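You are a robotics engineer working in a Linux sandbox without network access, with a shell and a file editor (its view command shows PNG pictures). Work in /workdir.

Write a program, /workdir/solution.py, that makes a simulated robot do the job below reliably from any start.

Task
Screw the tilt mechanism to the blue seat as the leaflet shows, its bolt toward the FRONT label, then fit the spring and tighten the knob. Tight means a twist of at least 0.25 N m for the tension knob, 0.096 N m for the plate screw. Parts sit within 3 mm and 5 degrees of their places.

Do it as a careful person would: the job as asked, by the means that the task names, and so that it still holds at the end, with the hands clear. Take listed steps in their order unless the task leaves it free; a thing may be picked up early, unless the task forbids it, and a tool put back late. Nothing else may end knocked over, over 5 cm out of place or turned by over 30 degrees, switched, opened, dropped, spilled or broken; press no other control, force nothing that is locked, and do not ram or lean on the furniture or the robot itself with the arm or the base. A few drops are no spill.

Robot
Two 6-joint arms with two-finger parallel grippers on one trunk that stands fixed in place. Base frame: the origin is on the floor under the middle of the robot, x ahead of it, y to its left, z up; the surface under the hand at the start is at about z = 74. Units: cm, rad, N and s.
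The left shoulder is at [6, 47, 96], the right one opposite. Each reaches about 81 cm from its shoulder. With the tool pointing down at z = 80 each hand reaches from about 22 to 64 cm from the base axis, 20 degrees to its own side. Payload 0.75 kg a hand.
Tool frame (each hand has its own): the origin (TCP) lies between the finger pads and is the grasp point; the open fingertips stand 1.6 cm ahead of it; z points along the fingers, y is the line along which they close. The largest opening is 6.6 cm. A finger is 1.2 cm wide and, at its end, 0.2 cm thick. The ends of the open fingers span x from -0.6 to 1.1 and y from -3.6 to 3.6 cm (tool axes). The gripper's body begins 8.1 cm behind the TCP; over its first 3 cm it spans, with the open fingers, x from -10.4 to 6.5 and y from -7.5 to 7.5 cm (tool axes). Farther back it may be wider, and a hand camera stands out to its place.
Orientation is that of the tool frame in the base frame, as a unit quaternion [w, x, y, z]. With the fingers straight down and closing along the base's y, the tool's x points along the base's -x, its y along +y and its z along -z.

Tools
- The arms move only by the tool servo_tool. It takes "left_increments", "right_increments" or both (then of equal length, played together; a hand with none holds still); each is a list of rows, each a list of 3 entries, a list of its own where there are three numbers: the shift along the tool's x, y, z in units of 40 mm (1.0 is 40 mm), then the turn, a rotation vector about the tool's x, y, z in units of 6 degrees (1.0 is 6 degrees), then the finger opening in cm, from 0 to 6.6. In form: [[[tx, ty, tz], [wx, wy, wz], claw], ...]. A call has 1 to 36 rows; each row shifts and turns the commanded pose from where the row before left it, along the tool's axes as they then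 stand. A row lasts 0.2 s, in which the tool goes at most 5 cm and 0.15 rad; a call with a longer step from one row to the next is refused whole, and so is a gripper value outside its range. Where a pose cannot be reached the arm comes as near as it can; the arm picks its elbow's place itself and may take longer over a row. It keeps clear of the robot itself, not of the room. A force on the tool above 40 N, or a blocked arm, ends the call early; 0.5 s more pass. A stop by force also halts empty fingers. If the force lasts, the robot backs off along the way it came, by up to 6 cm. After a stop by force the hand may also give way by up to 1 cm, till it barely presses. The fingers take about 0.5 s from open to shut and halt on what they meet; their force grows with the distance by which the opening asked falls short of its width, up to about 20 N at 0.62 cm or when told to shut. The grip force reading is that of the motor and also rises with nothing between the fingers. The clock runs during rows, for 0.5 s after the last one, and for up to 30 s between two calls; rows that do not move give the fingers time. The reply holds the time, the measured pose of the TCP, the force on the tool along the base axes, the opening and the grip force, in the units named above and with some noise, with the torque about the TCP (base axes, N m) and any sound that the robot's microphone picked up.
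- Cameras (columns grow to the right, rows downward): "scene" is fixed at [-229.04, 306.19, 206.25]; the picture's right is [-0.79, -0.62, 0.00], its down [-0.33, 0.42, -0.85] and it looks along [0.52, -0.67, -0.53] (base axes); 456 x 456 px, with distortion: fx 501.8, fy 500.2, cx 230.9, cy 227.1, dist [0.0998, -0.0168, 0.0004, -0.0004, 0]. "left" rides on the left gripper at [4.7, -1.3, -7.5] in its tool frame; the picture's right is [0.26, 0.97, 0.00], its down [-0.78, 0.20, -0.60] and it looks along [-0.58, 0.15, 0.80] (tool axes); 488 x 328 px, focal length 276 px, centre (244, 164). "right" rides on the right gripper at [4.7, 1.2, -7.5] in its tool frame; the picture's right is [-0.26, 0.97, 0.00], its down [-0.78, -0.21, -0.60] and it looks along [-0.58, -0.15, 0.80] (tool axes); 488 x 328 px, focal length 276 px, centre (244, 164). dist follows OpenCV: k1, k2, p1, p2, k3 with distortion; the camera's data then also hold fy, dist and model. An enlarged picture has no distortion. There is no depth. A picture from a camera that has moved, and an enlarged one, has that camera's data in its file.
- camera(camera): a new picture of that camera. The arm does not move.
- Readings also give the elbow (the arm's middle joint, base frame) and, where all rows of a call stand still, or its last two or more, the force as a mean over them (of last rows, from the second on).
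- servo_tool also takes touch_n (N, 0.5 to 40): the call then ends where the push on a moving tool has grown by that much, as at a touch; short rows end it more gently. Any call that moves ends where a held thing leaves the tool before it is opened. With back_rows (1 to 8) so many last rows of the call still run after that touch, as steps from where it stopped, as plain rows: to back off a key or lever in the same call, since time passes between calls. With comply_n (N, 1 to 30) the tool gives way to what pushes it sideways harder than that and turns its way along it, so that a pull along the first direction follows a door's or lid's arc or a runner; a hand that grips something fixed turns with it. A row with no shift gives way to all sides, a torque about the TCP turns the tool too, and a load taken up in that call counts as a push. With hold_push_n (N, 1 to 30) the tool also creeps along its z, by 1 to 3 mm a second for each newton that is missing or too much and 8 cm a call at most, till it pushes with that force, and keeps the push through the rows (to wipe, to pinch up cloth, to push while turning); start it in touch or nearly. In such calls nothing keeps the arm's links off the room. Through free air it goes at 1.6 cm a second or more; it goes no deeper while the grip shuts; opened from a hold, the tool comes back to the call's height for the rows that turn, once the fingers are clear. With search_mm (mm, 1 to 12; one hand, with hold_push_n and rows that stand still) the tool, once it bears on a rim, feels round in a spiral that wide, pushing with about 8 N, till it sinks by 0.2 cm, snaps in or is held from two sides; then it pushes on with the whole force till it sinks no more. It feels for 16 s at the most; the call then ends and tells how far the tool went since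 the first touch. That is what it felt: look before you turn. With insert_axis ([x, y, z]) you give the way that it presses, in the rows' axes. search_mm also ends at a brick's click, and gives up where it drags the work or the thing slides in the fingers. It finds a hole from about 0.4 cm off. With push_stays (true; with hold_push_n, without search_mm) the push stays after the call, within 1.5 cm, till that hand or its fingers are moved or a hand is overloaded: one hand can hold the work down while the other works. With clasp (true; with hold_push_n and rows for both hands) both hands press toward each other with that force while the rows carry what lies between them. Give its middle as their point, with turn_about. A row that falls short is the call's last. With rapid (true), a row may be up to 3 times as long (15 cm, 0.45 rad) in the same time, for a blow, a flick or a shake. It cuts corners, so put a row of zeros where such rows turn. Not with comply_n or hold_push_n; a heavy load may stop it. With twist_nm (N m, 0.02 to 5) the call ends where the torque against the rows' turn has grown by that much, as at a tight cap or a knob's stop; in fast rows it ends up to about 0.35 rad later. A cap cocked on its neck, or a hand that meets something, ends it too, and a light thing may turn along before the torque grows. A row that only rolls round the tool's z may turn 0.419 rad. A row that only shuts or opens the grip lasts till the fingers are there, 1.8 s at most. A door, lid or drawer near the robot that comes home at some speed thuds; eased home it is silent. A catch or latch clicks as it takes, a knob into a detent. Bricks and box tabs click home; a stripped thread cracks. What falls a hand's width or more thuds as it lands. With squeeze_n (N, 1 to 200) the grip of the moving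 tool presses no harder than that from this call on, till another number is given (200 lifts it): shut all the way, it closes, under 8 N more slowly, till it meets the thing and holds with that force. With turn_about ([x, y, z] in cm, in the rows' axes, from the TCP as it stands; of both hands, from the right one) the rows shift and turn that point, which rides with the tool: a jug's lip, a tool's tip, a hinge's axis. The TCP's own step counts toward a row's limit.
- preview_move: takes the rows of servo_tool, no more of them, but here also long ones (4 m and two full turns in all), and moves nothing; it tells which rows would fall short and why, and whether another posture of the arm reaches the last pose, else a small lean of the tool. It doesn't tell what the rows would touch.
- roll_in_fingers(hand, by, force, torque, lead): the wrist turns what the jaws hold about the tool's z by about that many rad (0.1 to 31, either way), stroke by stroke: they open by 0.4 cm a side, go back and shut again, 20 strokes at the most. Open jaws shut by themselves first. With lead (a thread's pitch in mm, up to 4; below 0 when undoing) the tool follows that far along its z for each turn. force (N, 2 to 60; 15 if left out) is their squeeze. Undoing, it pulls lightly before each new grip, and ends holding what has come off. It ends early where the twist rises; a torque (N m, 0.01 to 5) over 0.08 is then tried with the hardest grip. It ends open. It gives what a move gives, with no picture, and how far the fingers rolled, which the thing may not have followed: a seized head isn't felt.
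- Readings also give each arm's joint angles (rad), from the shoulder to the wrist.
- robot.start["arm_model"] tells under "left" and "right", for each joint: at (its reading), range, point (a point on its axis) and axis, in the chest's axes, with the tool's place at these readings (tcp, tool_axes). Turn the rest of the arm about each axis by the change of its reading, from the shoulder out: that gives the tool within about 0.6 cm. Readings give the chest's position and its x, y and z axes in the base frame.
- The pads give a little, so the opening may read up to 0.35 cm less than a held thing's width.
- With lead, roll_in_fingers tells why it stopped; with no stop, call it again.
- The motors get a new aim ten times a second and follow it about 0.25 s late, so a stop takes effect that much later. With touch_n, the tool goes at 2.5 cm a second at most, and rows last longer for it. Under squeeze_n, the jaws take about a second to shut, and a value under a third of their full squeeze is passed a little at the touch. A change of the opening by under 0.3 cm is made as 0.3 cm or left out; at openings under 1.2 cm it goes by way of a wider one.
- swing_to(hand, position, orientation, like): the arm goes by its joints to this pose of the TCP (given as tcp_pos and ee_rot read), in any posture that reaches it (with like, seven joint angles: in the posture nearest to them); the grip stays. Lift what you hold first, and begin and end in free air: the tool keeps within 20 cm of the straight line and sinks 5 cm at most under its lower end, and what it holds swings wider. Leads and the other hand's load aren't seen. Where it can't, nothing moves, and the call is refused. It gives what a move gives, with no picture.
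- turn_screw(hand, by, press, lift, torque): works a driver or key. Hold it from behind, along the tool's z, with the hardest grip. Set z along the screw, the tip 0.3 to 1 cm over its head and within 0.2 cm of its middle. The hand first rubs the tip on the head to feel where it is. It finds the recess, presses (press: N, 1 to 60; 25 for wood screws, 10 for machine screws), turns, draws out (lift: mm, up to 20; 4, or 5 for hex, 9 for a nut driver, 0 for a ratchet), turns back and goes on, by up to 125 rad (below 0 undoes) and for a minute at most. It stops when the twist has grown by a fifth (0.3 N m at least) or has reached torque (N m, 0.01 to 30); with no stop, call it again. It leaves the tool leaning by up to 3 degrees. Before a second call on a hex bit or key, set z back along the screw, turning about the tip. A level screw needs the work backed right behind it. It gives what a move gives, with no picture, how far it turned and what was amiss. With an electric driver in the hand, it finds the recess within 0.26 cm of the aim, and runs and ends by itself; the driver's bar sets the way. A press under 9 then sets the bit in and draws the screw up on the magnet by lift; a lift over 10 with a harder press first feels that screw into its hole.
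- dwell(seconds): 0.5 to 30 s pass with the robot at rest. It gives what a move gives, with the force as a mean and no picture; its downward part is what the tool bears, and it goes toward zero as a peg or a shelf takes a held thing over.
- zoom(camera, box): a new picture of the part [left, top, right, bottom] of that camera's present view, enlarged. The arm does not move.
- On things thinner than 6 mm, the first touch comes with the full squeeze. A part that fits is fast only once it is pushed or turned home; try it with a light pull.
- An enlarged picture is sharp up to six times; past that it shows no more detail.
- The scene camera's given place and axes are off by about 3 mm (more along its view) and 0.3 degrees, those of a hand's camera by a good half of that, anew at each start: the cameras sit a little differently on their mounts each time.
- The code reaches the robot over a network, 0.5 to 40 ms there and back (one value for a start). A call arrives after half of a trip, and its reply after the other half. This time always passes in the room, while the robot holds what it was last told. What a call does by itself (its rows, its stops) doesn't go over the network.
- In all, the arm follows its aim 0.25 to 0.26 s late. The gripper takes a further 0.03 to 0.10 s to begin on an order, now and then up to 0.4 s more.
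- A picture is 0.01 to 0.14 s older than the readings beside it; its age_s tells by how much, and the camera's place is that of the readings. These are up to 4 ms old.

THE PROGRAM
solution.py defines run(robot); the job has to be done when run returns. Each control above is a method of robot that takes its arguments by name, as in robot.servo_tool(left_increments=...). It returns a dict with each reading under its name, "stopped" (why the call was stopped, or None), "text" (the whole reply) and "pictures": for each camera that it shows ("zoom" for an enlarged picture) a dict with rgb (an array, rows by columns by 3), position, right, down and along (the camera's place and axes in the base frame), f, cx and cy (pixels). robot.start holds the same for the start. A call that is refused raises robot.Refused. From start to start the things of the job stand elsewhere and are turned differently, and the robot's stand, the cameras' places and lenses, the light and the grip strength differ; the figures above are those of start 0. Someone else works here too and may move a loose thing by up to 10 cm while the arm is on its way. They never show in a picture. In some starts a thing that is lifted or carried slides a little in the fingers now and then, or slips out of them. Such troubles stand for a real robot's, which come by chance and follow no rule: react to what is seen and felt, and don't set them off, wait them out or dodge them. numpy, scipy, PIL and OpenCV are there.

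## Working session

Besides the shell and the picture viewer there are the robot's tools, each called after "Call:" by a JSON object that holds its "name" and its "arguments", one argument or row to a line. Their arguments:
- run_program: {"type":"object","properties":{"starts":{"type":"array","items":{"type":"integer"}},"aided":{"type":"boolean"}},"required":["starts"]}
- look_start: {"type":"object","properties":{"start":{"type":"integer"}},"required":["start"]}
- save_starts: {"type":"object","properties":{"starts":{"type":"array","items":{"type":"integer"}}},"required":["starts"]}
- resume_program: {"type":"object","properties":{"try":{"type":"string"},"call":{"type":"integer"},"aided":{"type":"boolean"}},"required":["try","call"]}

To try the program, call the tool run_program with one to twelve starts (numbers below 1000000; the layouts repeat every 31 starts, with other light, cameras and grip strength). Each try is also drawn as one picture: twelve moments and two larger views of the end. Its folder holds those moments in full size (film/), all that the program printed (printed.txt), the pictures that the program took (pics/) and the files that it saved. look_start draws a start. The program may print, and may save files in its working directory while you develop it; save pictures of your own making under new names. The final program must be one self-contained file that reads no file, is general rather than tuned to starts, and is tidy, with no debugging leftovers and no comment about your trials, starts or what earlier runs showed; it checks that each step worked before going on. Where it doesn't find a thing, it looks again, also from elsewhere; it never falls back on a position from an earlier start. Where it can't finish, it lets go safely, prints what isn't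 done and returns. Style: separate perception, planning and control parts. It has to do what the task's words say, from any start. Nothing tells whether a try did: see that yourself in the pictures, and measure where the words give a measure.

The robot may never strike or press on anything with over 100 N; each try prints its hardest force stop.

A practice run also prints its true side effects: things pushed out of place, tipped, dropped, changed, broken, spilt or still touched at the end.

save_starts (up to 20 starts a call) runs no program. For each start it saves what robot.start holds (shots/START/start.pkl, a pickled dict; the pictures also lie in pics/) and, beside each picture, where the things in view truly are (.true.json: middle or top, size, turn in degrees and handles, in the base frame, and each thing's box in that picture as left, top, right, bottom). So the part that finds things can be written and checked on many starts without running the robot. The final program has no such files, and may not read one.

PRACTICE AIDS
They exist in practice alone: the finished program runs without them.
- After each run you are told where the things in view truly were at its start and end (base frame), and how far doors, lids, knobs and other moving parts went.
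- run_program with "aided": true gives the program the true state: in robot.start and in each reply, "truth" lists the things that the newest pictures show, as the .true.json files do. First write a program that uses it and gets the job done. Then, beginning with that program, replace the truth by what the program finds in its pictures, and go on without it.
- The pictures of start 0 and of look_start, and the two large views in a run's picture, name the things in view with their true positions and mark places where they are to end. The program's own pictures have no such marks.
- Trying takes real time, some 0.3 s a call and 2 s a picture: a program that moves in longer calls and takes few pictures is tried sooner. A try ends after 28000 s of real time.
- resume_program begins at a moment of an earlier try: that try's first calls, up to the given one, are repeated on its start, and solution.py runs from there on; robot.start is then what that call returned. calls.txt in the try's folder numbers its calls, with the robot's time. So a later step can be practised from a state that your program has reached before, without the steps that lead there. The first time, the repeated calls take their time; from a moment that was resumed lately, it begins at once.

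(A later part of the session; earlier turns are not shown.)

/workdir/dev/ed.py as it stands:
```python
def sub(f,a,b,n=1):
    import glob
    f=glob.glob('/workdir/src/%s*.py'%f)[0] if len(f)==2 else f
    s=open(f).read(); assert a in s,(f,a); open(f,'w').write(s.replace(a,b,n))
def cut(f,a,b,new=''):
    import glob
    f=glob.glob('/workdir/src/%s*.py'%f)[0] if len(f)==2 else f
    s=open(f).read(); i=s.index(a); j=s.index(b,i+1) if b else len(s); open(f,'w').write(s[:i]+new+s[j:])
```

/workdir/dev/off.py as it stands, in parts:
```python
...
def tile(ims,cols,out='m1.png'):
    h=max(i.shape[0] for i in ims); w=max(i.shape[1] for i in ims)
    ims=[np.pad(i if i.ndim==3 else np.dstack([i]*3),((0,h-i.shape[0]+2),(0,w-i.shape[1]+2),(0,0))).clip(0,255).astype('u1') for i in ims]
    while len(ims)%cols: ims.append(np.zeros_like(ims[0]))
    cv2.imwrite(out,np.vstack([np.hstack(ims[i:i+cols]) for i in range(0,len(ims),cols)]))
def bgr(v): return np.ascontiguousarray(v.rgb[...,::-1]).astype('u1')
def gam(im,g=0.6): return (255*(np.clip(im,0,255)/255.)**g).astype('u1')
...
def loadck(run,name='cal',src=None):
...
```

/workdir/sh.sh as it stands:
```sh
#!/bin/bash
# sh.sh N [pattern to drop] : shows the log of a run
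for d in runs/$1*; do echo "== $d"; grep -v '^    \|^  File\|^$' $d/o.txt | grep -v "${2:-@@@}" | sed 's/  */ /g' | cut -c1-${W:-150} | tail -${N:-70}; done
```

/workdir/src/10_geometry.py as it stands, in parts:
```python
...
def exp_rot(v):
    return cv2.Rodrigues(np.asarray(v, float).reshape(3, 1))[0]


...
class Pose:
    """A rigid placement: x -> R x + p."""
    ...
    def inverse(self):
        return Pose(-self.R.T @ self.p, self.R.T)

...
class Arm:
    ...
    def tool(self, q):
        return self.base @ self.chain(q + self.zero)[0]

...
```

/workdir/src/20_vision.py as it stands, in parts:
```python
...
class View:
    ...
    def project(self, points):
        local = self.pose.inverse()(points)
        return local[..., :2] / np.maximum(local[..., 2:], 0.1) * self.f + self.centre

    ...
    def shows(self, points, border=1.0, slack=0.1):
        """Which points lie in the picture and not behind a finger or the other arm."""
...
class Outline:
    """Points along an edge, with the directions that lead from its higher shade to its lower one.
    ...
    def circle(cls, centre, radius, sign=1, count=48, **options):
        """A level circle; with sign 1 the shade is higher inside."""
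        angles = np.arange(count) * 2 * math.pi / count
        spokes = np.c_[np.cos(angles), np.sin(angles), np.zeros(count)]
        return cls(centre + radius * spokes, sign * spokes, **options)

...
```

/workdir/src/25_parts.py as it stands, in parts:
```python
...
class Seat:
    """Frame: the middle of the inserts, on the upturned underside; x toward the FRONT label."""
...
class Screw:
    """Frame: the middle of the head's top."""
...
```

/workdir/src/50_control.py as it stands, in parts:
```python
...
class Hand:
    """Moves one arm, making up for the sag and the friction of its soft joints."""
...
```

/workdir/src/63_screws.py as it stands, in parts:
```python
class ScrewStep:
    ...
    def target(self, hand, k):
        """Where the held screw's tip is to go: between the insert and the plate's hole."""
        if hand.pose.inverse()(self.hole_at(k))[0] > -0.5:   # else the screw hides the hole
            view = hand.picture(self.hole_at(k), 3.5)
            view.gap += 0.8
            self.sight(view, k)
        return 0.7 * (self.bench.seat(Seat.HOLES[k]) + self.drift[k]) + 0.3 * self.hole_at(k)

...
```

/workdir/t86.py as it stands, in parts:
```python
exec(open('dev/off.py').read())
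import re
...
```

```bash
cd /workdir; for r in 104 105 106; do N=400 W=190 ./sh.sh $r 'travel\|fallen\|likely\|  head'; done
```

```text
== runs/104_start130
#268 [99. 0.2 0.1 0.4 0.8 99. 1.9 0.1] 3 [1, 2, 0, 3]
#271 sight 3 [0. 0. 0.] [-0.015 0.06 0. ]
#274 bring right 3 [ 0. 0. -1.] [ 0. 0. -1.]
#282 gap 0.96 [ 0.027 -0.096 -0.069] (0, 0) [ 0. 0. -1.]
#290 HELD [-0.0284, 0.0, 0.9798, 0.879, -3.0161, -0.0] (0, 0) [([43.5, -6.0, 83.7], 1)] [43.171 -6.079 83.621]
#291 sight 3 [-0.015 0.06 0. ] None
#299 sink 3 0.0 0 [ 0.007 -0.06 -0.681]
#308 stands 3 [43.182 -5.97 81.1 ]
#310 bring left 1 [ 0.261 -0.372 -0.891] [ 0.387 -0.237 -0.891]
#322 gap 0.96 [ 0.024 0.055 -0.054] (27, 0) [ 0.261 -0.372 -0.891]
#329 SLIPPED at [48.6 0.1 97.5] 0.0 [('plate screw', [48.8, -0.7, 84.9], 0)]
#332 TROUBLE [48.594 0.1 97.503]
#356 examine screw [48.334 0.52 83.8 ] 0.54 (array([48.562, -0.852, 85.8 ]), array([0., 0., 1.]))
#356 bring left 1 [ 0.302 -0.339 -0.891] [ 0.387 -0.237 -0.891]
#368 gap 0.93 [ 0.019 0.048 -0.21 ] (27, 0) [ 0.302 -0.339 -0.891]
#376 HELD [-0.0796, 0.0, 0.9009, -1.1054, -2.4626, 0.2654] (27, 0) [([58.0, 15.4, 83.7], 1)] [57.865 15.186 83.651]
#377 sight 1 [0. 0. 0.] [0.03 0. 0. ]
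#383 sink 1 0.0 0 [-0.016 0.027 -0.613]
#392 stands 1 [57.975 15.208 81.1 ]
#396 sight 3 [-0.015 0.06 0. ] [-0.075 0.045 0. ]
#399 bring right 3 [ 0. 0. -1.] [ 0. 0. -1.]
#409 gap 0.96 [-0.068 -0.098 -0.078] (0, 0) [ 0. 0. -1.]
#419 HELD [-0.1134, 0.0, 0.972, 1.0008, -2.9779, -0.0] (0, 0) [([43.5, -5.8, 83.7], 1)] [43.207 -5.954 83.647]
#420 sight 3 [-0.09 0.105 0. ] None
#428 sink 3 0.0 0 [-0.025 -0.057 -0.719]
#437 stands 3 [43.107 -5.925 81.1 ]
#439 bring left 2 [ 0.261 -0.372 -0.891] [ 0.286 -0.352 -0.891]
#449 gap 0.96 [ 0.01 0.033 -0.117] (27, 0) [ 0.261 -0.372 -0.891]
#456 SLIPPED at [42.9 14.5 85.5] 0.0 [('plate screw', [44.1, 11.6, 80.8], 0)]
#459 TROUBLE [42.897 14.532 85.516]
#490 examine screw [44.037 11.672 79.8 ] 0.56 (array([43.98 , 11.558, 81.8 ]), array([0., 0., 1.]))
#490 bring left 2 [ 0. 0. -1.] [ 0. 0. -1.]
#504 gap 0.96 [-0.007 0.07 -0.173] (0, 0) [ 0. 0. -1.]
#511 HELD [-0.0521, 0.0, 0.8767, 1.1519, 2.9228, 0.0] (0, 0) [([43.2, 15.1, 83.7], 1)] [43.047 15.064 83.74 ]
#512 sight 2 [0. 0. 0.] [0.045 0.09 0. ]
#520 sink 2 0.0 0 [-0.082 0.015 -0.675]
#529 stands 2 [42.951 15.118 81.1 ]
#533 sight 0 [0. 0. 0.] [-0.165 -0.015 0. ]
#536 bring right 0 [-0.453 0.029 -0.891] [ 0.302 0.339 -0.891]
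#550 gap 0.96 [-0.044 0.022 -0.091] (27, 0) [-0.453 0.029 -0.891]
#559 HELD [0.0356, 0.0, 0.9754, 3.039, -0.0962, -0.7296] (27, 0) [([58.5, -5.5, 83.8], 1)] [58.265 -5.741 83.746]
#560 sight 0 [-0.165 -0.015 0. ] [ 0.09 -0.03 0. ]
#568 sink 0 0.0 0 [-0.058 0.047 -0.593]
#578 stands 0 [58.161 -5.856 81.1 ]
#583 sight 3 [-0.09 0.105 0. ] [0.015 0.015 0. ]
#586 bring right 3 [ 0. 0. -1.] [ 0. 0. -1.]
#599 gap 0.96 [ 0.03 -0.023 -0.085] (0, 0) [ 0. 0. -1.]
#606 SLIPPED at [ 36.6 -15.8 83.5] 0.0 [('plate screw', [35.4, -17.8, 77.0], 0), ('screw block', [33.7, -24.8, 75.0], 0)]
#609 TROUBLE [ 36.602 -15.822 83.476]
#631 examine screw [ 34.982 -17.802 76. ] 0.54 (array([ 34.982, -17.716, 78. ]), array([0., 0., 1.]))
#631 bring right 3 [ 0. 0. -1.] [ 0. 0. -1.]
#640 gap 0.96 [-0.024 -0.104 -0.064] (0, 0) [ 0. 0. -1.]
#648 HELD [-0.0907, 0.0, 0.985, 1.2097, -2.8993, -0.0] (0, 0) [([43.5, -6.0, 83.6], 0)] [43.253 -6.041 83.572]
#649 sight 3 [-0.075 0.12 0. ] None
#655 sink 3 0.0 0 [ 0.028 -0.028 -0.598]
#664 stands 3 [43.102 -5.91 81.1 ]
#665 checkpoint screws call 665 t 752.5 cpu 39
#665 real 344 s, 398 calls
== runs/105_start128
#250 [99. 0.2 0.1 0.4 0.3 99. 0.8 0.1] 3 [1, 0, 2, 3]
#254 sight 3 [0. 0. 0.] [-0.045 0. 0. ]
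#257 bring right 3 [ 0. 0. -1.] [ 0. 0. -1.]
#265 gap 0.97 [ 0.017 0.074 -0.068] (0, 0) [ 0. 0. -1.]
#273 HELD [0.0544, 0.0, 0.9818, 0.882, -3.0152, -0.0] (0, 0) [([38.1, -9.5, 83.6], 1)] [38.458 -9.478 83.572]
#274 sight 3 [-0.045 0. 0. ] None
#280 sink 3 0.0 0 [-0.021 -0.001 -0.554]
#289 stands 3 [38.51 -9.507 81.1 ]
#291 bring left 1 [ 0.226 -0.394 -0.891] [ 0.363 -0.272 -0.891]
#304 gap 1.0 [-0.009 -0.009 0.011] (27, 0) [ 0.226 -0.394 -0.891]
#312 SLIPPED at [47.3 0.5 94.9] 0.0 [('plate screw', [45.0, -2.9, 84.9], 0)]
#315 TROUBLE [47.341 0.511 94.884]
#334 examine screw [45.441 -2.709 83.8 ] 0.51 (array([45.441, -2.766, 85.8 ]), array([0., 0., 1.]))
#334 bring left 1 [ 0.282 -0.356 -0.891] [ 0.363 -0.272 -0.891]
#350 gap 1.0 [0.01 0.015 0.001] (27, 0) [ 0.282 -0.356 -0.891]
#357 HELD [0.0313, -0.0, 1.0806, -1.1766, -2.4339, 0.2825] (27, 0) [([52.8, 11.6, 83.6], 0)] [53.184 11.736 83.472]
#358 sight 1 [0. 0. 0.] [-0.03 0.03 0. ]
#364 sink 1 0.0 0 [-0.033 0.009 -0.579]
#373 stands 1 [53.23 11.717 81.1 ]
#378 sight 0 [0. 0. 0.] [-0.06 0. 0. ]
#384 bring right 0 [-0.2 -0.164 -0.966] [ 0.116 0.231 -0.966]
#394 gap 0.97 [-0.072 -0.07 -0.063] (15, 180) [-0.2 -0.164 -0.966]
#402 HELD [-0.1013, 0.0, 0.9716, -0.9755, 2.7229, -0.1284] (15, 180) [([52.9, -9.5, 83.7], 1)] [53.337 -9.382 83.664]
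#410 sink 0 0.0 0 [-0.014 0.007 -0.707]
#419 stands 0 [53.393 -9.331 81.1 ]
#422 sight 2 [0. 0. 0.] [0.06 0.105 0. ]
#426 bring right 2 [ 0.003 -0.454 -0.891] [ 0.219 0.398 -0.891]
#437 gap 0.97 [-0.082 -0.031 -0.069] (27, 0) [ 0.003 -0.454 -0.891]
#448 SLIPPED at [40. 8.2 87.2] 0.0 [('plate screw', [40.8, 5.8, 81.1], 0)]
#451 TROUBLE [40.03 8.182 87.214]
#469 examine screw [38.01 11.122 79.8 ] 0.3 (array([36.821, 12.273, 80.737]), array([0.068, 0.979, 0.191]))
#485 examine screw [41.33 6.202 79.8 ] 0.63 (array([41.244, 5.859, 82.08 ]), array([0., 0., 1.]))
#485 bring left 2 [ 0. 0. -1.] [ 0. 0. -1.]
#497 gap 0.97 [-0.007 0.086 -0.163] (0, 0) [ 0. 0. -1.]
#504 HELD [-0.0689, 0.0, 0.8863, 1.3131, 2.854, 0.0] (0, 0) [([37.8, 11.4, 83.7], 0)] [38.222 11.413 83.717]
#505 sight 2 [0.06 0.105 0. ] None
#510 sink 2 0.0 0 [ 0.179 -0.032 0.232]
#515 sink 2 0.17 34.0 [ 0.135 -0.131 0.21 ]
#522 sink 2 0.17 94.0 [ 0.082 -0.098 0.179]
#527 sink 2 0.17 154.0 [ 0.016 -0.079 0.154]
#532 sink 2 0.17 214.0 [ 0.102 -0.022 0.11 ]
#538 sink 2 0.17 274.0 [ 0.213 -0.27 -0.096]
#544 sink 2 0.17 334.0 [ 0.166 -0.192 -0.322]
#550 sink 2 0.33 66.0 [ 0.126 -0.017 -0.449]
#566 stands 2 None
#600 examine screw [37.981 12.157 79.8 ] 0.62 (array([38.359, 11.21 , 80.737]), array([ 0.52 , -0.832, 0.191]))
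#600 lay out left [34.358 0.92 79.8 ] 180 0.17315696184716606 [-0.074 0.118 -0.99 ] [ 0.071 0.12 -0.99 ]
#611 gap 0.97 [-0.166 0.172 -0.235] None [-0.074 0.118 -0.99 ]
#646 examine screw [34.418 1.18 79.8 ] 0.7 (array([33.841, 0.309, 80.457]), array([-0.549, -0.814, 0.191]))
#646 bring right 3 [ 0.288 0.427 -0.857] [ 0.741 0.053 -0.669]
#657 gap 0.97 [0.173 0.03 0.053] (48, 180) [ 0.288 0.427 -0.857]
#664 SLIPPED at [32.4 -4.8 84.1] 0.0 [('plate screw', [32.7, -1.5, 80.2], 79)]
#667 TROUBLE [32.392 -4.81 84.147]
#684 examine screw [33.052 -1.59 79.8 ] 0.67 (array([32.706, -2.257, 80.457]), array([-0.461, -0.867, 0.191]))
#684 bring right 3 [ 0.37 0.696 -0.616] [ 0.125 0.437 -0.891]
#698 gap 1.0 [0.065 0.132 0.11 ] (27, 180) [ 0.37 0.696 -0.616]
#706 HELD [0.5507, -0.0, 1.0291, -3.0548, -0.0, -0.7334] (27, 180) [([38.4, -9.0, 84.0], 2)] [38.798 -8.997 84.007]
#714 sink 3 0.0 0 [-0.058 0.034 -0.715]
#723 stands 3 [38.41 -9.447 81.1 ]
#726 sight 2 [0.06 0.105 0. ] [-0.015 -0.03 0. ]
#730 bring right 2 [ 0.046 -0.452 -0.891] [ 0.219 0.398 -0.891]
#743 gap 0.97 [-0.021 -0.054 -0.065] (27, 0) [ 0.046 -0.452 -0.891]
#751 HELD [0.0528, 0.0, 0.9956, -1.8494, -2.046, 0.444] (27, 0) [([37.9, 11.3, 83.7], 1)] [38.335 11.383 83.682]
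#752 sight 2 [0.045 0.075 0. ] [-0.015 0.015 0. ]
#758 sink 2 0.0 0 [-0.011 0.017 -0.558]
#767 stands 2 [38.251 11.562 81.1 ]
#768 checkpoint screws call 768 t 865.0 cpu 59
#768 real 459 s, 519 calls
== runs/106_start124
#274 [99. 0.2 0.1 0.4 0.5 99. 1.2 0.1] 3 [1, 0, 2, 3]
#277 sight 3 [0. 0. 0.] [-0.03 -0.015 0. ]
#280 bring right 3 [ 0. 0. -1.] [ 0. 0. -1.]
#294 gap 0.96 [-0.019 -0.037 -0.036] (0, 0) [ 0. 0. -1.]
#302 HELD [-0.0328, 0.0, 1.014, 0.6974, -3.0632, -0.0] (0, 0) [([39.4, -6.9, 83.6], 1)] [39.524 -6.27 83.607]
#303 sight 3 [-0.03 -0.015 0. ] [0.075 0.015 0. ]
#309 sink 3 0.0 0 [-0.044 -0.014 -0.625]
#318 stands 3 [39.57 -6.369 81.1 ]
#320 bring left 1 [ 0.138 -0.219 -0.966] [ 0.215 -0.144 -0.966]
#334 gap 0.99 [-0.016 -0.026 -0.154] (15, 0) [ 0.138 -0.219 -0.966]
#342 SLIPPED at [48.7 5.1 91.1] 0.0 [('plate screw', [46.0, 0.9, 84.9], 0)]
#345 TROUBLE [48.677 5.083 91.082]
#364 examine screw [46.057 1.623 83.8 ] 0.73 (array([46. , 1.68, 85.8 ]), array([0., 0., 1.]))
#364 bring left 1 [ 0.171 -0.194 -0.966] [ 0.215 -0.144 -0.966]
#375 gap 0.99 [-0.124 0.018 -0.177] (15, 0) [ 0.171 -0.194 -0.966]
#383 HELD [-0.1163, 0.0, 0.9114, -1.1922, -2.6423, 0.157] (15, 0) [([54.6, 14.0, 83.6], 0)] [54.326 14.894 83.685]
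#384 sight 1 [0. 0. 0.] [ 0.015 -0.03 0. ]
#394 sink 1 0.0 0 [-0.015 -0.002 -0.612]
#403 stands 1 [54.305 14.841 81.1 ]
#408 sight 0 [0. 0. 0.] [-0.03 -0.03 0. ]
#411 bring right 0 [-0.387 -0.238 -0.891] [ 0.192 0.412 -0.891]
#423 gap 0.96 [-0.029 -0.058 -0.054] (27, 180) [-0.387 -0.238 -0.891]
#432 HELD [-0.0606, 0.0, 1.0044, -0.7295, 2.5816, -0.1751] (27, 180) [([54.5, -7.1, 83.8], 1)] [54.608 -6.118 83.709]
#440 sink 0 0.0 0 [-0.058 0.072 -0.63 ]
#449 stands 0 [54.534 -6.177 81.1 ]
#452 sight 2 [0. 0. 0.] [0.015 0. 0. ]
#455 bring right 2 [-0.61 0.086 -0.788] [ 0.293 0.542 -0.788]
#465 gap 0.96 [ 0.109 0.104 -0.052] (38, 0) [-0.61 0.086 -0.788]
#475 SLIPPED at [39.6 11.3 88.2] 0.0 [('plate screw', [38.5, 9.3, 80.2], 79)]
#478 TROUBLE [39.612 11.26 88.228]
#494 examine screw [38.272 9.84 79.8 ] 0.7 (array([37.303, 9.773, 80.457]), array([-0.97 , -0.154, 0.191]))
#494 bring left 2 [ 0.778 0.123 -0.616] [ 0.429 -0.149 -0.891]
#499 REFUSED swing_to it found no way there; nothing moved
#500 REFUSED swing_to it found no way there; nothing moved
#501 REFUSED swing_to it found no way there; nothing moved
#502 REFUSED swing_to it found no way there; nothing moved
#511 gap 0.96 [ 0.029 -0.142 -0.013] (27, 0) [ 0.778 0.123 -0.616]
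#514 REFUSED swing_to it found no way there; nothing moved
#520 HELD [-0.3663, 0.0, 1.0635, -0.0, -2.6704, -0.0] (27, 0) [([41.0, 14.0, 82.8], 2)] [40.578 14.714 82.844]
#521 sight 2 [0.015 0. 0. ] [ 0.045 -0.045 0. ]
#529 sink 2 0.0 0 [ 0.303 -0.177 -0.057]
#535 sink 2 0.17 34.0 [-0.057 -0.048 -0.617]
#544 stands 2 [39.331 14.645 81.1 ]
#548 sight 3 [0.045 0. 0. ] [-0.075 0.015 0. ]
#551 bring right 3 [ 0. 0. -1.] [ 0. 0. -1.]
#563 gap 0.96 [ 0.04 -0.046 -0.099] (0, 0) [ 0. 0. -1.]
#571 HELD [0.0, 0.0, 0.9513, 1.1168, -2.9364, -0.0] (0, 0) [([39.3, -6.9, 83.7], 2)] [39.428 -6.271 83.651]
#572 sight 3 [-0.03 0.015 0. ] [ 0. -0.03 0. ]
#580 sink 3 0.0 0 [ 0.008 -0.004 -0.603]
#589 stands 3 [39.555 -6.364 81.1 ]
#590 checkpoint screws call 590 t 661.3 cpu 31
#590 real 292 s, 317 calls
```

```bash
cd /workdir && cat > t87.py <<'E'
exec(open('dev/off.py').read())
import re,ast
def dbg(*a): pass
D=[]
for run,src in (('runs/104_start130','runs/101_start130'),('runs/105_start128','runs/101_start128'),('runs/106_start124','runs/101_start124')):
    J,V,L=loadck(run,'right',src)
    for l in open(run+'/o.txt'):
        m=re.match(r'#(\d+) +HELD (\[.*?\]) (\(.*?\))',l)
        if m:
            v=V[int(m[1])]; h=np.array(ast.literal_eval(m[2])); v.reply=v.last=None
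            D.append((run[-3:]+' '+m[1]+m[3],v,Pose(h[:3],exp_rot(h[3:]))))
        m=re.match(r'#(\d+) +sight (\d) .* None',l)
        if m:
            v=V[int(m[1])]; hole=J.places[Mechanism](Seat.HOLES[int(m[2])]); top=Outline.circle(hole+[0,0,0.28],0.367)
            print(m[1],v.gap,v.shows(top.points,0,0.3).mean(),end=' '); v.gap+=0.8; print(v.shows(top.points,0,0.3).mean(),end=' '); v.spheres=None; print(v.shows(top.points,0,0.3).mean(),v.arm.tool(v.q).inverse()(hole),v.arm.mount.p)
ims=[]
for name,v,held in D:
    P=v.arm.tool(v.q)@held; im=gam(bgr(v),0.7)
    for z,r in Screw.PROFILE[:3]+Screw.PROFILE[-2:]:
        [cv2.circle(im,tuple(u.astype(int).tolist()),1,(0,255,0),-1) for u in v.project(P(Outline.circle([0,0,z],r,count=24).points))]
    cv2.putText(im,name,(5,20),0,0.7,(0,0,255),2); ims.append(cv2.resize(im[:,70:-70],None,fx=0.75,fy=0.75))
tile(ims,6); 
E
python t87.py
```

```text
291 0.96 0.3333333333333333 0.3333333333333333 0.3333333333333333 [-0.226 -0.009  5.8  ] [ 4.602  1.181 -7.304]
420 0.96 0.375 0.375 0.375 [-0.174 -0.083  5.818] [ 4.602  1.181 -7.304]
649 0.96 0.3541666666666667 0.3541666666666667 0.3541666666666667 [-0.195  0.02   5.757] [ 4.602  1.181 -7.304]
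274 0.97 0.2916666666666667 0.2916666666666667 0.2916666666666667 [ 0.148 -0.076  5.754] [ 4.488  1.278 -7.288]
505 0.97 0.0 0.0 0.0 [-0.056 -0.071  5.803] [ 4.558 -1.247 -7.475]
```

View /workdir/m1.png

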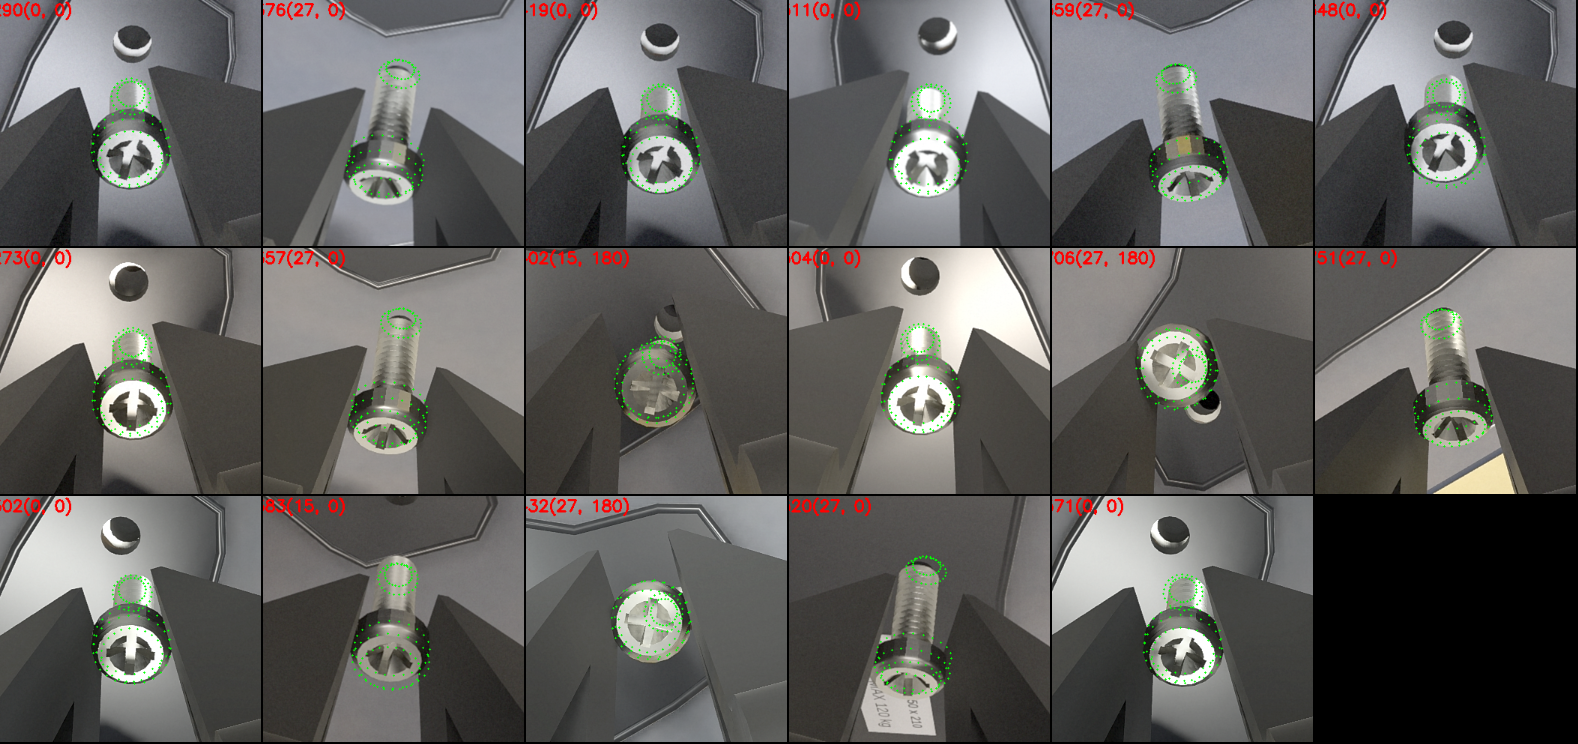

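```bash
cd /workdir && cat > /tmp/e.py <<'E'
exec(open('dev/ed.py').read())
sub('63','''            view.gap += 0.8
''','''            view.gap = Hand.OPEN   # it shows past the fingertips
''')
E
python /tmp/e.py; cat src/62_mechanism.py; grep -v '^ *dbg(\|# dbg$' src/[1-7]*.py -n | awk -F: '{l=$0; sub(/^[^:]*:[^:]*:/,"",l); if (length(l)>125) print $1":"$2":"length(l)}'
```

```text
class MechanismStep:
    """Carries the mechanism onto the seat and lines its holes up with the inserts."""

    GOOD, FAIR = 0.13, 0.18
    LIFTING_REACH = 35.0
    FINGERTIP = np.array([0.0, 0.0, 1.3])

    def __init__(self, bench):
        self.bench = bench
        self.hand = bench.left

    @property
    def place(self):
        return self.bench.places[Mechanism]

    def lifting_place(self):
        """Where the mechanism is near enough to the shoulder to be lifted high."""
        out = (self.place.p - self.hand.arm.shoulder) * [1, 1, 0]
        return self.place.shifted(-unit(out) * max(0.0, norm(out) - self.LIFTING_REACH))

    def plan_carry(self):
        """A grip, the postures over the mechanism and over the seat, and the place nearest its own that they reach."""
        seat, hand, options = self.bench.seat, self.hand, []
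        for grip, short in itertools.product(Mechanism.GRIPS, (0, 2, 4, 6, 8, 10)):
            place = seat.shifted(short * unit((hand.arm.shoulder - seat.p) * [1, 1, 0]))
            stands = (hand.planner.stands(pose @ grip, -UP, back, [Mechanism.NAME])
                      for pose, back in ((self.place, 8.0), (self.lifting_place(), 9.0), (place, 2.5)))
            for take, lift, put in itertools.product(*stands):
                if min(take[1][4] * lift[1][4], lift[2][4] * put[1][4]) > 0 and abs(take[1] - put[1]).max() < 3.5:
                    cost = max(take[0], lift[0], put[0]) + 2 * (1 + grip.R[2, 2]) + 0.1 * short + (short > 0)
                    options.append((cost, grip, take[2], put[2], place))
        if not options:
            raise Failure("no grip carries the mechanism to the seat")
        return min(options, key=lambda option: option[0])[1:]

    def pushers(self, spot, way):
        """The ways to push at a spot with shut fingers, or with the left hand astride the housing; the cheapest first."""
        found = []
        for hand in (self.bench.left, self.bench.right):
            opening, hand.body.opening = hand.body.opening, 0.0
            for turn, lean, roll in itertools.product(range(-120, 121, 30), (0, 14, 28, 40, 50), (0, 90, 180, 270)):
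                R = leaning(math.atan2(way[1], way[0]) + deg(turn), deg(lean), deg(roll))
                overhang = max(0.0, R[:, 2] @ way / R[2, 2])
                pose = Pose(spot - (1.2 + overhang) * way - R @ self.FINGERTIP, R)
                for strain, q, over in hand.planner.stands(pose, -UP, 3.0, ["other arm"], 0.7)[:1]:
                    cost = strain + (lean / 50) ** 2 + 2 * overhang + 0.1 * np.abs(q[3:]).sum()
                    found.append((cost + 0.3 * (hand is not self.hand), hand, pose, over, 0.0))
            hand.body.opening = opening
        for pose in (self.place @ grip for grip in Mechanism.GRIPS):
            if norm(np.cross(spot - pose.p, way)[2]) < 0.1 and abs(way @ pose.R[:, 1]) > 0.99:
                for strain, q, over in self.hand.planner.stands(pose, -UP, 6.0, [Mechanism.NAME, "other arm"])[:1]:
                    found.append((strain + 2 + pose.R[2, 2], self.hand, pose, over, Hand.OPEN))
        return sorted(found, key=lambda pusher: pusher[0])

    def plan_push(self):
        """The first of a few pushes that together bring the mechanism to its place: its pusher, way, length and effect."""
        place, seat = self.place, self.bench.seat
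        middle, arm = Mechanism.MIDDLE_OF_WEIGHT, norm(Seat.HOLES[0])
        wanted = np.r_[place.inverse()(seat(middle))[:2] - middle[:2], arm * wrap(seat.yaw - place.yaw)]
        spots, ways = Mechanism.PUSHES[:, 0], Mechanism.PUSHES[:, 1]
        levers = np.cross(spots - middle, ways)[:, 2]
        effects = np.c_[ways[:, :2], arm * levers / Mechanism.GYRATION ** 2]
        usable = np.ones(len(spots), bool)
        while usable.any():
            amounts = nnls(np.vstack([effects.T, np.full(len(spots), 0.06)]) * usable, np.r_[wanted, 0])[0]
            k = int((amounts * (1 + np.abs(levers) / 4)).argmax())
            way = place.R @ ways[k]
            pushers = self.pushers(place(spots[k]), way)
            dbg('plan', wanted, amounts.round(2), k, [(p[1].name, round(p[0], 1), p[4]) for p in pushers[:1]])
            if pushers and amounts[k] > 0:
                length = min(amounts[k] * (0.8 if way[0] > 0.5 else 1.0), 3.0)
                effect = np.r_[place.R[:2, :2] @ effects[k, :2], 0, 0, 0, effects[k, 2] / arm] * length
                return pushers[0][1:], way, length * (1 + (levers[k] / Mechanism.GYRATION) ** 2), effect
            usable[k if amounts[k] > 0 else slice(None)] = False
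        raise Failure("no hand reaches to push the mechanism into place")

    def straddle(self, pose):
        self.hand.approach(pose.shifted(4.0 * UP), within=0.05, tries=4)
        self.hand.slide(pose, 0.6)

    def take(self, grip):
        """Grips the mechanism from just above; gives the grip as it came out, or None."""
        hand = self.hand
        self.straddle(self.place @ grip)
        if abs(hand.grip(0.0) - Mechanism.WIDTH) > 0.3:
            dbg('gap', hand.gap)
            self.let_go()
            return None
        dbg('gap', hand.gap, hand.pose.p - (self.place @ grip).p)
        hand.hold(Mechanism.SPHERES, self.place, Mechanism.WEIGHT)
        return self.place.inverse() @ hand.pose

    def let_go(self):
        self.hand.release(Hand.OPEN)
        self.hand.slide(self.hand.pose.shifted(4 * UP))

    def carry(self):
        """Brings the mechanism from the table onto the seat."""
        bench, hand = self.bench, self.hand
        for _ in range(5):
            grip, over, target, place = self.plan_carry()
            hand.travel(over)
            shift = bench.check(Mechanism, [hand.picture()])
            if shift is None:
                bench.find(hand, Mechanism, [self.place.p], 14)
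            elif shift < 1.0 and (grip := self.take(grip)):
                break
        else:
            raise Failure("the mechanism could not be gripped")
        del bench.obstacles[Mechanism.NAME]
        hand.body.weight = Mechanism.WEIGHT / 3
        hand.slide(self.lifting_place() @ grip)
        hand.body.weight = Mechanism.WEIGHT
        hand.slide((self.lifting_place() @ grip).shifted(9 * UP))
        hand.travel(target)
        hand.slide((place @ grip).shifted(-0.2 * UP), 0.4)
        hand.body.weight = 0.0
        hand.relax()
        lies = hand.pose @ grip.inverse()
        dbg('lies', lies.p - place.p, lies.yaw - place.yaw)
        bench.note(Mechanism, Pose([*lies.p[:2], Seat.TOP], rot_z(lies.yaw)))
        self.let_go()

    def push(self):
        (hand, pose, over, opening), way, length, effect = self.plan_push()
        bench = self.bench
        bench.make_room(hand, over)
        hand.grip(opening)
        hand.travel(over)
        if opening:
            self.straddle(pose)
            moved = hand.shove(pose.R.T @ way * -opening / 2, way, length, 0.45)
        else:
            hand.approach(pose.shifted(0.6 * UP), self.FINGERTIP, within=0.1, tries=2)
            hand.step(pose)
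            moved = hand.shove(self.FINGERTIP, way, length, 0.8)
        dbg('pushed', hand.name, pose.R[:, 2], way, '%.2f of %.2f' % (moved, length), effect * moved / length)
        bench.note(Mechanism, self.place.nudged(effect * moved / length))
        hand.slide(hand.pose.shifted(4.5 * UP))
        hand.grip(Hand.OPEN)
        if hand is not self.hand:
            bench.park(hand)

    def sight(self, half):
        """For the holes that show: their places in the model, where they lie, and where the inserts below them lie."""
        found = []
        for hole in Seat.HOLES:
            spot = self.place(hole)
            seen = self.bench.inspect(self.hand, spot, lambda view: find_hole_and_nut(view, spot, half))
            if seen is not None:
                found.append((hole, *seen))
        return np.array(found).reshape(-1, 3, 3).transpose(1, 0, 2)

    def measure(self):
        """Finds the mechanism on the seat by its holes; gives how far the worst one lies from its insert."""
        bench = self.bench
        for half in (1.0, 0.7, 0.7, 1.0):
            model, holes, nuts = self.sight(half)
            pose = fit_some(model, holes, 0.2)
            if pose is None:
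                bench.find(self.hand, Mechanism, [self.place.p], 10)
                continue
            bench.note(Mechanism, pose)
            seat = fit_some(model, nuts, 0.2)
            if seat is not None and apart(seat, bench.seat) > 0.35:
                bench.set_seat(seat)
            pose = fit_some(model, bench.seat(model) + holes - nuts, 0.05)
            dbg('measure', self.place.p - bench.seat.p, pose and (pose.p - bench.seat.p, round(pose.yaw - bench.seat.yaw, 4)))
            if pose is not None:
                bench.note(Mechanism, pose)
            if pose is not None or apart(self.place, bench.seat) > 0.45:
                return apart(self.place, bench.seat)
        raise Failure("the mechanism's holes and the inserts are not seen")

    def find(self):
        """Finds the mechanism: below where it left the hand, else where it was last seen, else to the left of the seat."""
        bench = self.bench
        if bench.lost is not None:
            below = bench.lost * [1, 1, 0]
            bench.obstacles[Mechanism.NAME] = [Box(below + [-16, -16, TABLE], bench.lost + [16, 16, 2])]
            bench.find(self.hand, Mechanism, [below + TABLE * UP, below + Seat.TOP * UP], 10)
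        else:
            last = self.place.p if Mechanism in bench.places else np.array([bench.seat.p[0], 40.0, TABLE])
            bench.find(self.hand, Mechanism, [last], 16)
        bench.obstacles.pop("unseen on the left", None)
        bench.lost = None

    def run(self):
        bench = self.bench
        bench.park(bench.right)
        self.find()
        for attempt in range(24):
            try:
                if self.place.p[2] < Seat.TOP - 1:
                    self.carry()
                else:
                    miss = self.measure()
                    dbg('MISS', miss)
                    if miss < (self.GOOD if attempt < 14 else self.FAIR):
                        return
                    self.push()
            except Dropped:
                dbg('TROUBLE')
                bench.lost = self.hand.pose.p
                self.let_go()
                self.find()
        raise Failure("the mechanism's holes could not be lined up")
src/10_geometry.py:242:137
src/20_vision.py:109:127
src/20_vision.py:179:129
src/20_vision.py:348:131
src/20_vision.py:349:131
src/25_parts.py:61:129
src/25_parts.py:142:126
src/40_planning.py:279:126
src/40_planning.py:280:129
src/40_planning.py:291:134
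src/50_control.py:169:132
src/61_salvage.py:60:142
src/61_salvage.py:94:128
src/61_salvage.py:107:126
src/61_salvage.py:109:137
src/61_salvage.py:116:126
src/63_screws.py:26:127
src/63_screws.py:125:126
src/63_screws.py:143:129
src/63_screws.py:156:130
src/64_driver.py:291:128
src/65_bolt.py:181:126
```

```bash
cd /workdir && grep -v '^ *dbg(\|# dbg$' src/[1-7]*.py -n | awk -F: '{l=$0; sub(/^[^:]*:[^:]*:/,"",l); if (length(l)>120) print substr($1,5,2)":"$2":"l}'
```

```text
10:242:            change = np.insert(np.linalg.lstsq(np.delete(self.jacobian(q, point), 1, 1) * weights[:, None], miss, rcond=None)[0], 1, 0.0)
20:109:    return np.float32(cv2.drawContours(mask, cv2.findContours(mask, cv2.RETR_EXTERNAL, cv2.CHAIN_APPROX_SIMPLE)[0], -1, 1, -1))
20:179:        return Outline(points - np.outer(wall * abs(self.depth), pose.R[:, 2]), outward, self.shade, along=self.along @ pose.R.T)
20:284:    outlines = outlines + [Outline(o.points - abs(o.depth) * UP, o.outward, o.shade) for o in outlines if abs(o.depth) > 1]
20:348:        around = cv2.dilate(inside, cv2.getStructuringElement(cv2.MORPH_ELLIPSE, (2 * round(0.55 * radius.max() / step) + 1,) * 2))
20:349:        within, beside, beyond = (correlate(image, mask / max(mask.sum(), 8)) for mask in (inside, around - inside, line > around))
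20:380:    """The places round a point of the ground where a thing of some look seems to rest at a tilt: (score, pose) pairs."""
20:391:    return [(score, pose @ rest) for score, pose in peaks(best, turn, centre, step, count, round(0.7 * np.ptp(z) / step))]
25:54:               + [(x, 0, 2.5, 2.8) for x in (-3, 2, 6)] + [(5.5, 0, 9, 0.8), (-2.5, 11, 2.3, 1), (-2.5, 17.5, 2.3, 2.2)])
25:61:                      + [[(x, 2.8 * side, 3.0), unit((way, -side, 0))] for x, way in ((-4.7, 1), (8.2, -1)) for side in (-1, 1)])
25:142:    SPHERES = [(0, 0, z, 2.6) for z in (12.5, 16, 19.8)] + [(0, 0, 10, 2.2)] + [(0, 0, z, 0.5) for z in (0.5, 2, 3.5, 5, 6.5)]
30:13:            for score, pose in search(views, kind.EDGES, centre, half, kind.STEP, yaws, 2, needed) if score > kind.SCORE]
30:94:    pose, share = max((fit_outlines(views, Knob.EDGES, guess, 0.6, "xyz", 0.3) for guess in guesses), key=lambda fit: fit[1])
30:255:            return np.concatenate([miss.ravel() / 0.25 for miss in misses(values)] + [values[:3] / 10, values[3:] / 1.5])
40:22:            d = np.stack([np.linalg.norm(np.maximum(d[..., :2] + self.corner, 0), axis=-1) - self.corner, d[..., 2]], -1)
40:54:        elbow, wrist, tool = ((v * out).sum(1) for v in (elbow - self.arm.shoulder, wrist - self.arm.shoulder, R[:, :, 2]))
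40:148:        """Random free postures whose camera looks at a target from a range of distances and of angles to the vertical."""
40:279:        return [grip._replace(style=style) for style, azimuth in itertools.product(styles, azimuths) for grip in self.reaches(
40:280:            kind, place, kind.grasp(place, place.R @ leaning(azimuth, *np.radians(style))), kind.OPENING, back, head_on, ignore)]
40:291:        if pose.R[2, 2] > -0.5 or (place.R[2, 2] < 0.99 and any(box.distance(pose(tips)).min() < -0.3 for box in self.boxes(ignore))):
40:323:        """The postures for a pose that the hand can come up to along a way: (strain, posture, posture back cm before)."""
50:93:            kind = Dropped if "left the tool" in reply["stopped"] else Tight if "torque grew" in reply["stopped"] else Bumped
50:152:        """Sends the joints smoothly through close-set commands, the first being the present one; pace is a row's turn."""
50:165:        self.lead([self.command] + [b + self.offset(b, np.clip((b - a) / 0.002, -1, 1)) for a, b in zip(path, path[1:])],
50:169:        """A free path to a posture, and whether it keeps the hand's tilt: a loaded hand does if it can, or if the load is heavy."""
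50:217:        """The posture for a pose close by. An overloaded shoulder stays if the held thing may turn about a pivot instead."""
50:254:        """Goes on after an approach, with the joints trailing as they did there. A point of the tool may press down (N)."""
50:298:        """Notes that the hand now holds a thing that lies at a frame, and if it may turn about that frame's vertical."""
60:178:        """Finds a round thing anew: at its noted place from nearly above, else round about. Gives how far it has shifted."""
61:47:                        bench.obstacles[kind.NAME] = [Box([-max(radius)] * 2 + [min(z)], [max(radius)] * 2 + [max(z)], pose)]
61:54:            tiles = np.array([self.bench.ground(spot + offset) + 0.5 * UP for offset in grid(spread, spread).reshape(-1, 3)])
61:60:                              for score, place in self.likely(hand.picture(tiles[k], 0.7 * span + 2 * kind.SIZE), kind, tiles[k], 0.6 * span)]
61:91:        """Points of the ground with room round them, far from the table's edges: near a place, on the seat or left of it."""
61:94:        spots = [own] + [own + min(2.2 * kind.SIZE, 13) * rot_z(deg(angle))[:, 0] for angle in (0, 45, -45, 90, -90, 135, -135)]
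61:98:                and abs(bench.ground(spot)[2] - spot[2]) < 0.1 and min(box.distance(spot + 2.5 * UP) for box in boxes) > 2.1]
61:107:            target, lying = (Pose(spot, rot_z(bench.nearer(spot).arm.bearing(spot) + deg(turn))) @ resting(kind.PROFILE, tilt)
61:109:            if any((box.distance(target(spheres[:, :3])) < spheres[:, 3] - 1.0).any() for box in bench.right.planner.boxes([kind.NAME])):
61:116:                    options += [(take.cost + put.cost + hand.planner.distance(take.before, put.before) / 150, hand, take, put)
62:39:        """The ways to push at a spot with shut fingers, or with the left hand astride the housing; the cheapest first."""
62:58:        """The first of a few pushes that together bring the mechanism to its place: its pusher, way, length and effect."""
62:178:        """Finds the mechanism: below where it left the hand, else where it was last seen, else to the left of the seat."""
63:26:        return bench.inspect(bench.right, spot, lambda view: find_head(view, Screw.ON_WOOD, spot, 0.8, 0.7), [ScrewBlock.NAME])
63:125:        options = [(place, other) for place in places for other in hand.planner.grips(Screw, place, 3.5, styles=[grip.style])]
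63:131:        """Looks for the lost screw: in the holes close by, else wherever it lies. From there it is taken to a free hole."""
63:143:        known = [*slots[self.stock], *(head for head in self.heads if head is not None), bench.places[Mechanism](Mechanism.BOLT)]
63:156:        self.puts = {(hand, k): hand.planner.grips(Screw, Pose(self.head_at(k)), 3.5) for hand in (left, right) for k in range(4)}
64:25:        views = [bench.right.picture() for _ in bench.watch(bench.right, tops, (14, 24), (0, deg(50)), 2, 3, [Driver.NAME])]
64:104:            for take in hand.planner.reaches(Driver, place, place @ Pose(R=rot_z(deg(roll))) @ grip, Hand.OPEN, 6.0, True):
64:105:                options.append((take.cost + abs(roll) / 15 + (height - self.LOW) / 4, hand, take.pose, take.before, grip))
64:146:        """The best way to hold the driver upright on a point: (strain, the driver's pose, the posture over it), or None."""
64:202:            place = Pose((bench.heads[k] if head is None else head) + radius * rot_z(deg(angle))[:, 0], rot_z(self.pose.yaw))
64:211:        """Where to hold the driver out for the free hand to come to a pose on it: the posture, and the other's before it."""
64:219:                cost = holds[0] + comes[0] + holder.planner.distance(holds[1], holder.q) / 150 + abs(place.p[0] - 33) / 20
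64:291:            if norm((self.pose.p - mouth)[:2]) < 0.2 and hand.advance((place @ self.grip).shifted(-0.9 * UP), hand.pivot) < 0.4:
65:40:        """The best way to carry a thing from a place to the bolt, or to a spot if one is given; None if there is none."""
65:181:        forth = [hand.arm.solve(hand.arm.tool(q).shifted(-0.15 * UP * k / len(stroke)), q, 0.0) for k, q in enumerate(stroke)]
70:4:    """Does a step's actions; after trouble it lets go and begins them anew, twice at the most. Tells if they got done."""
```

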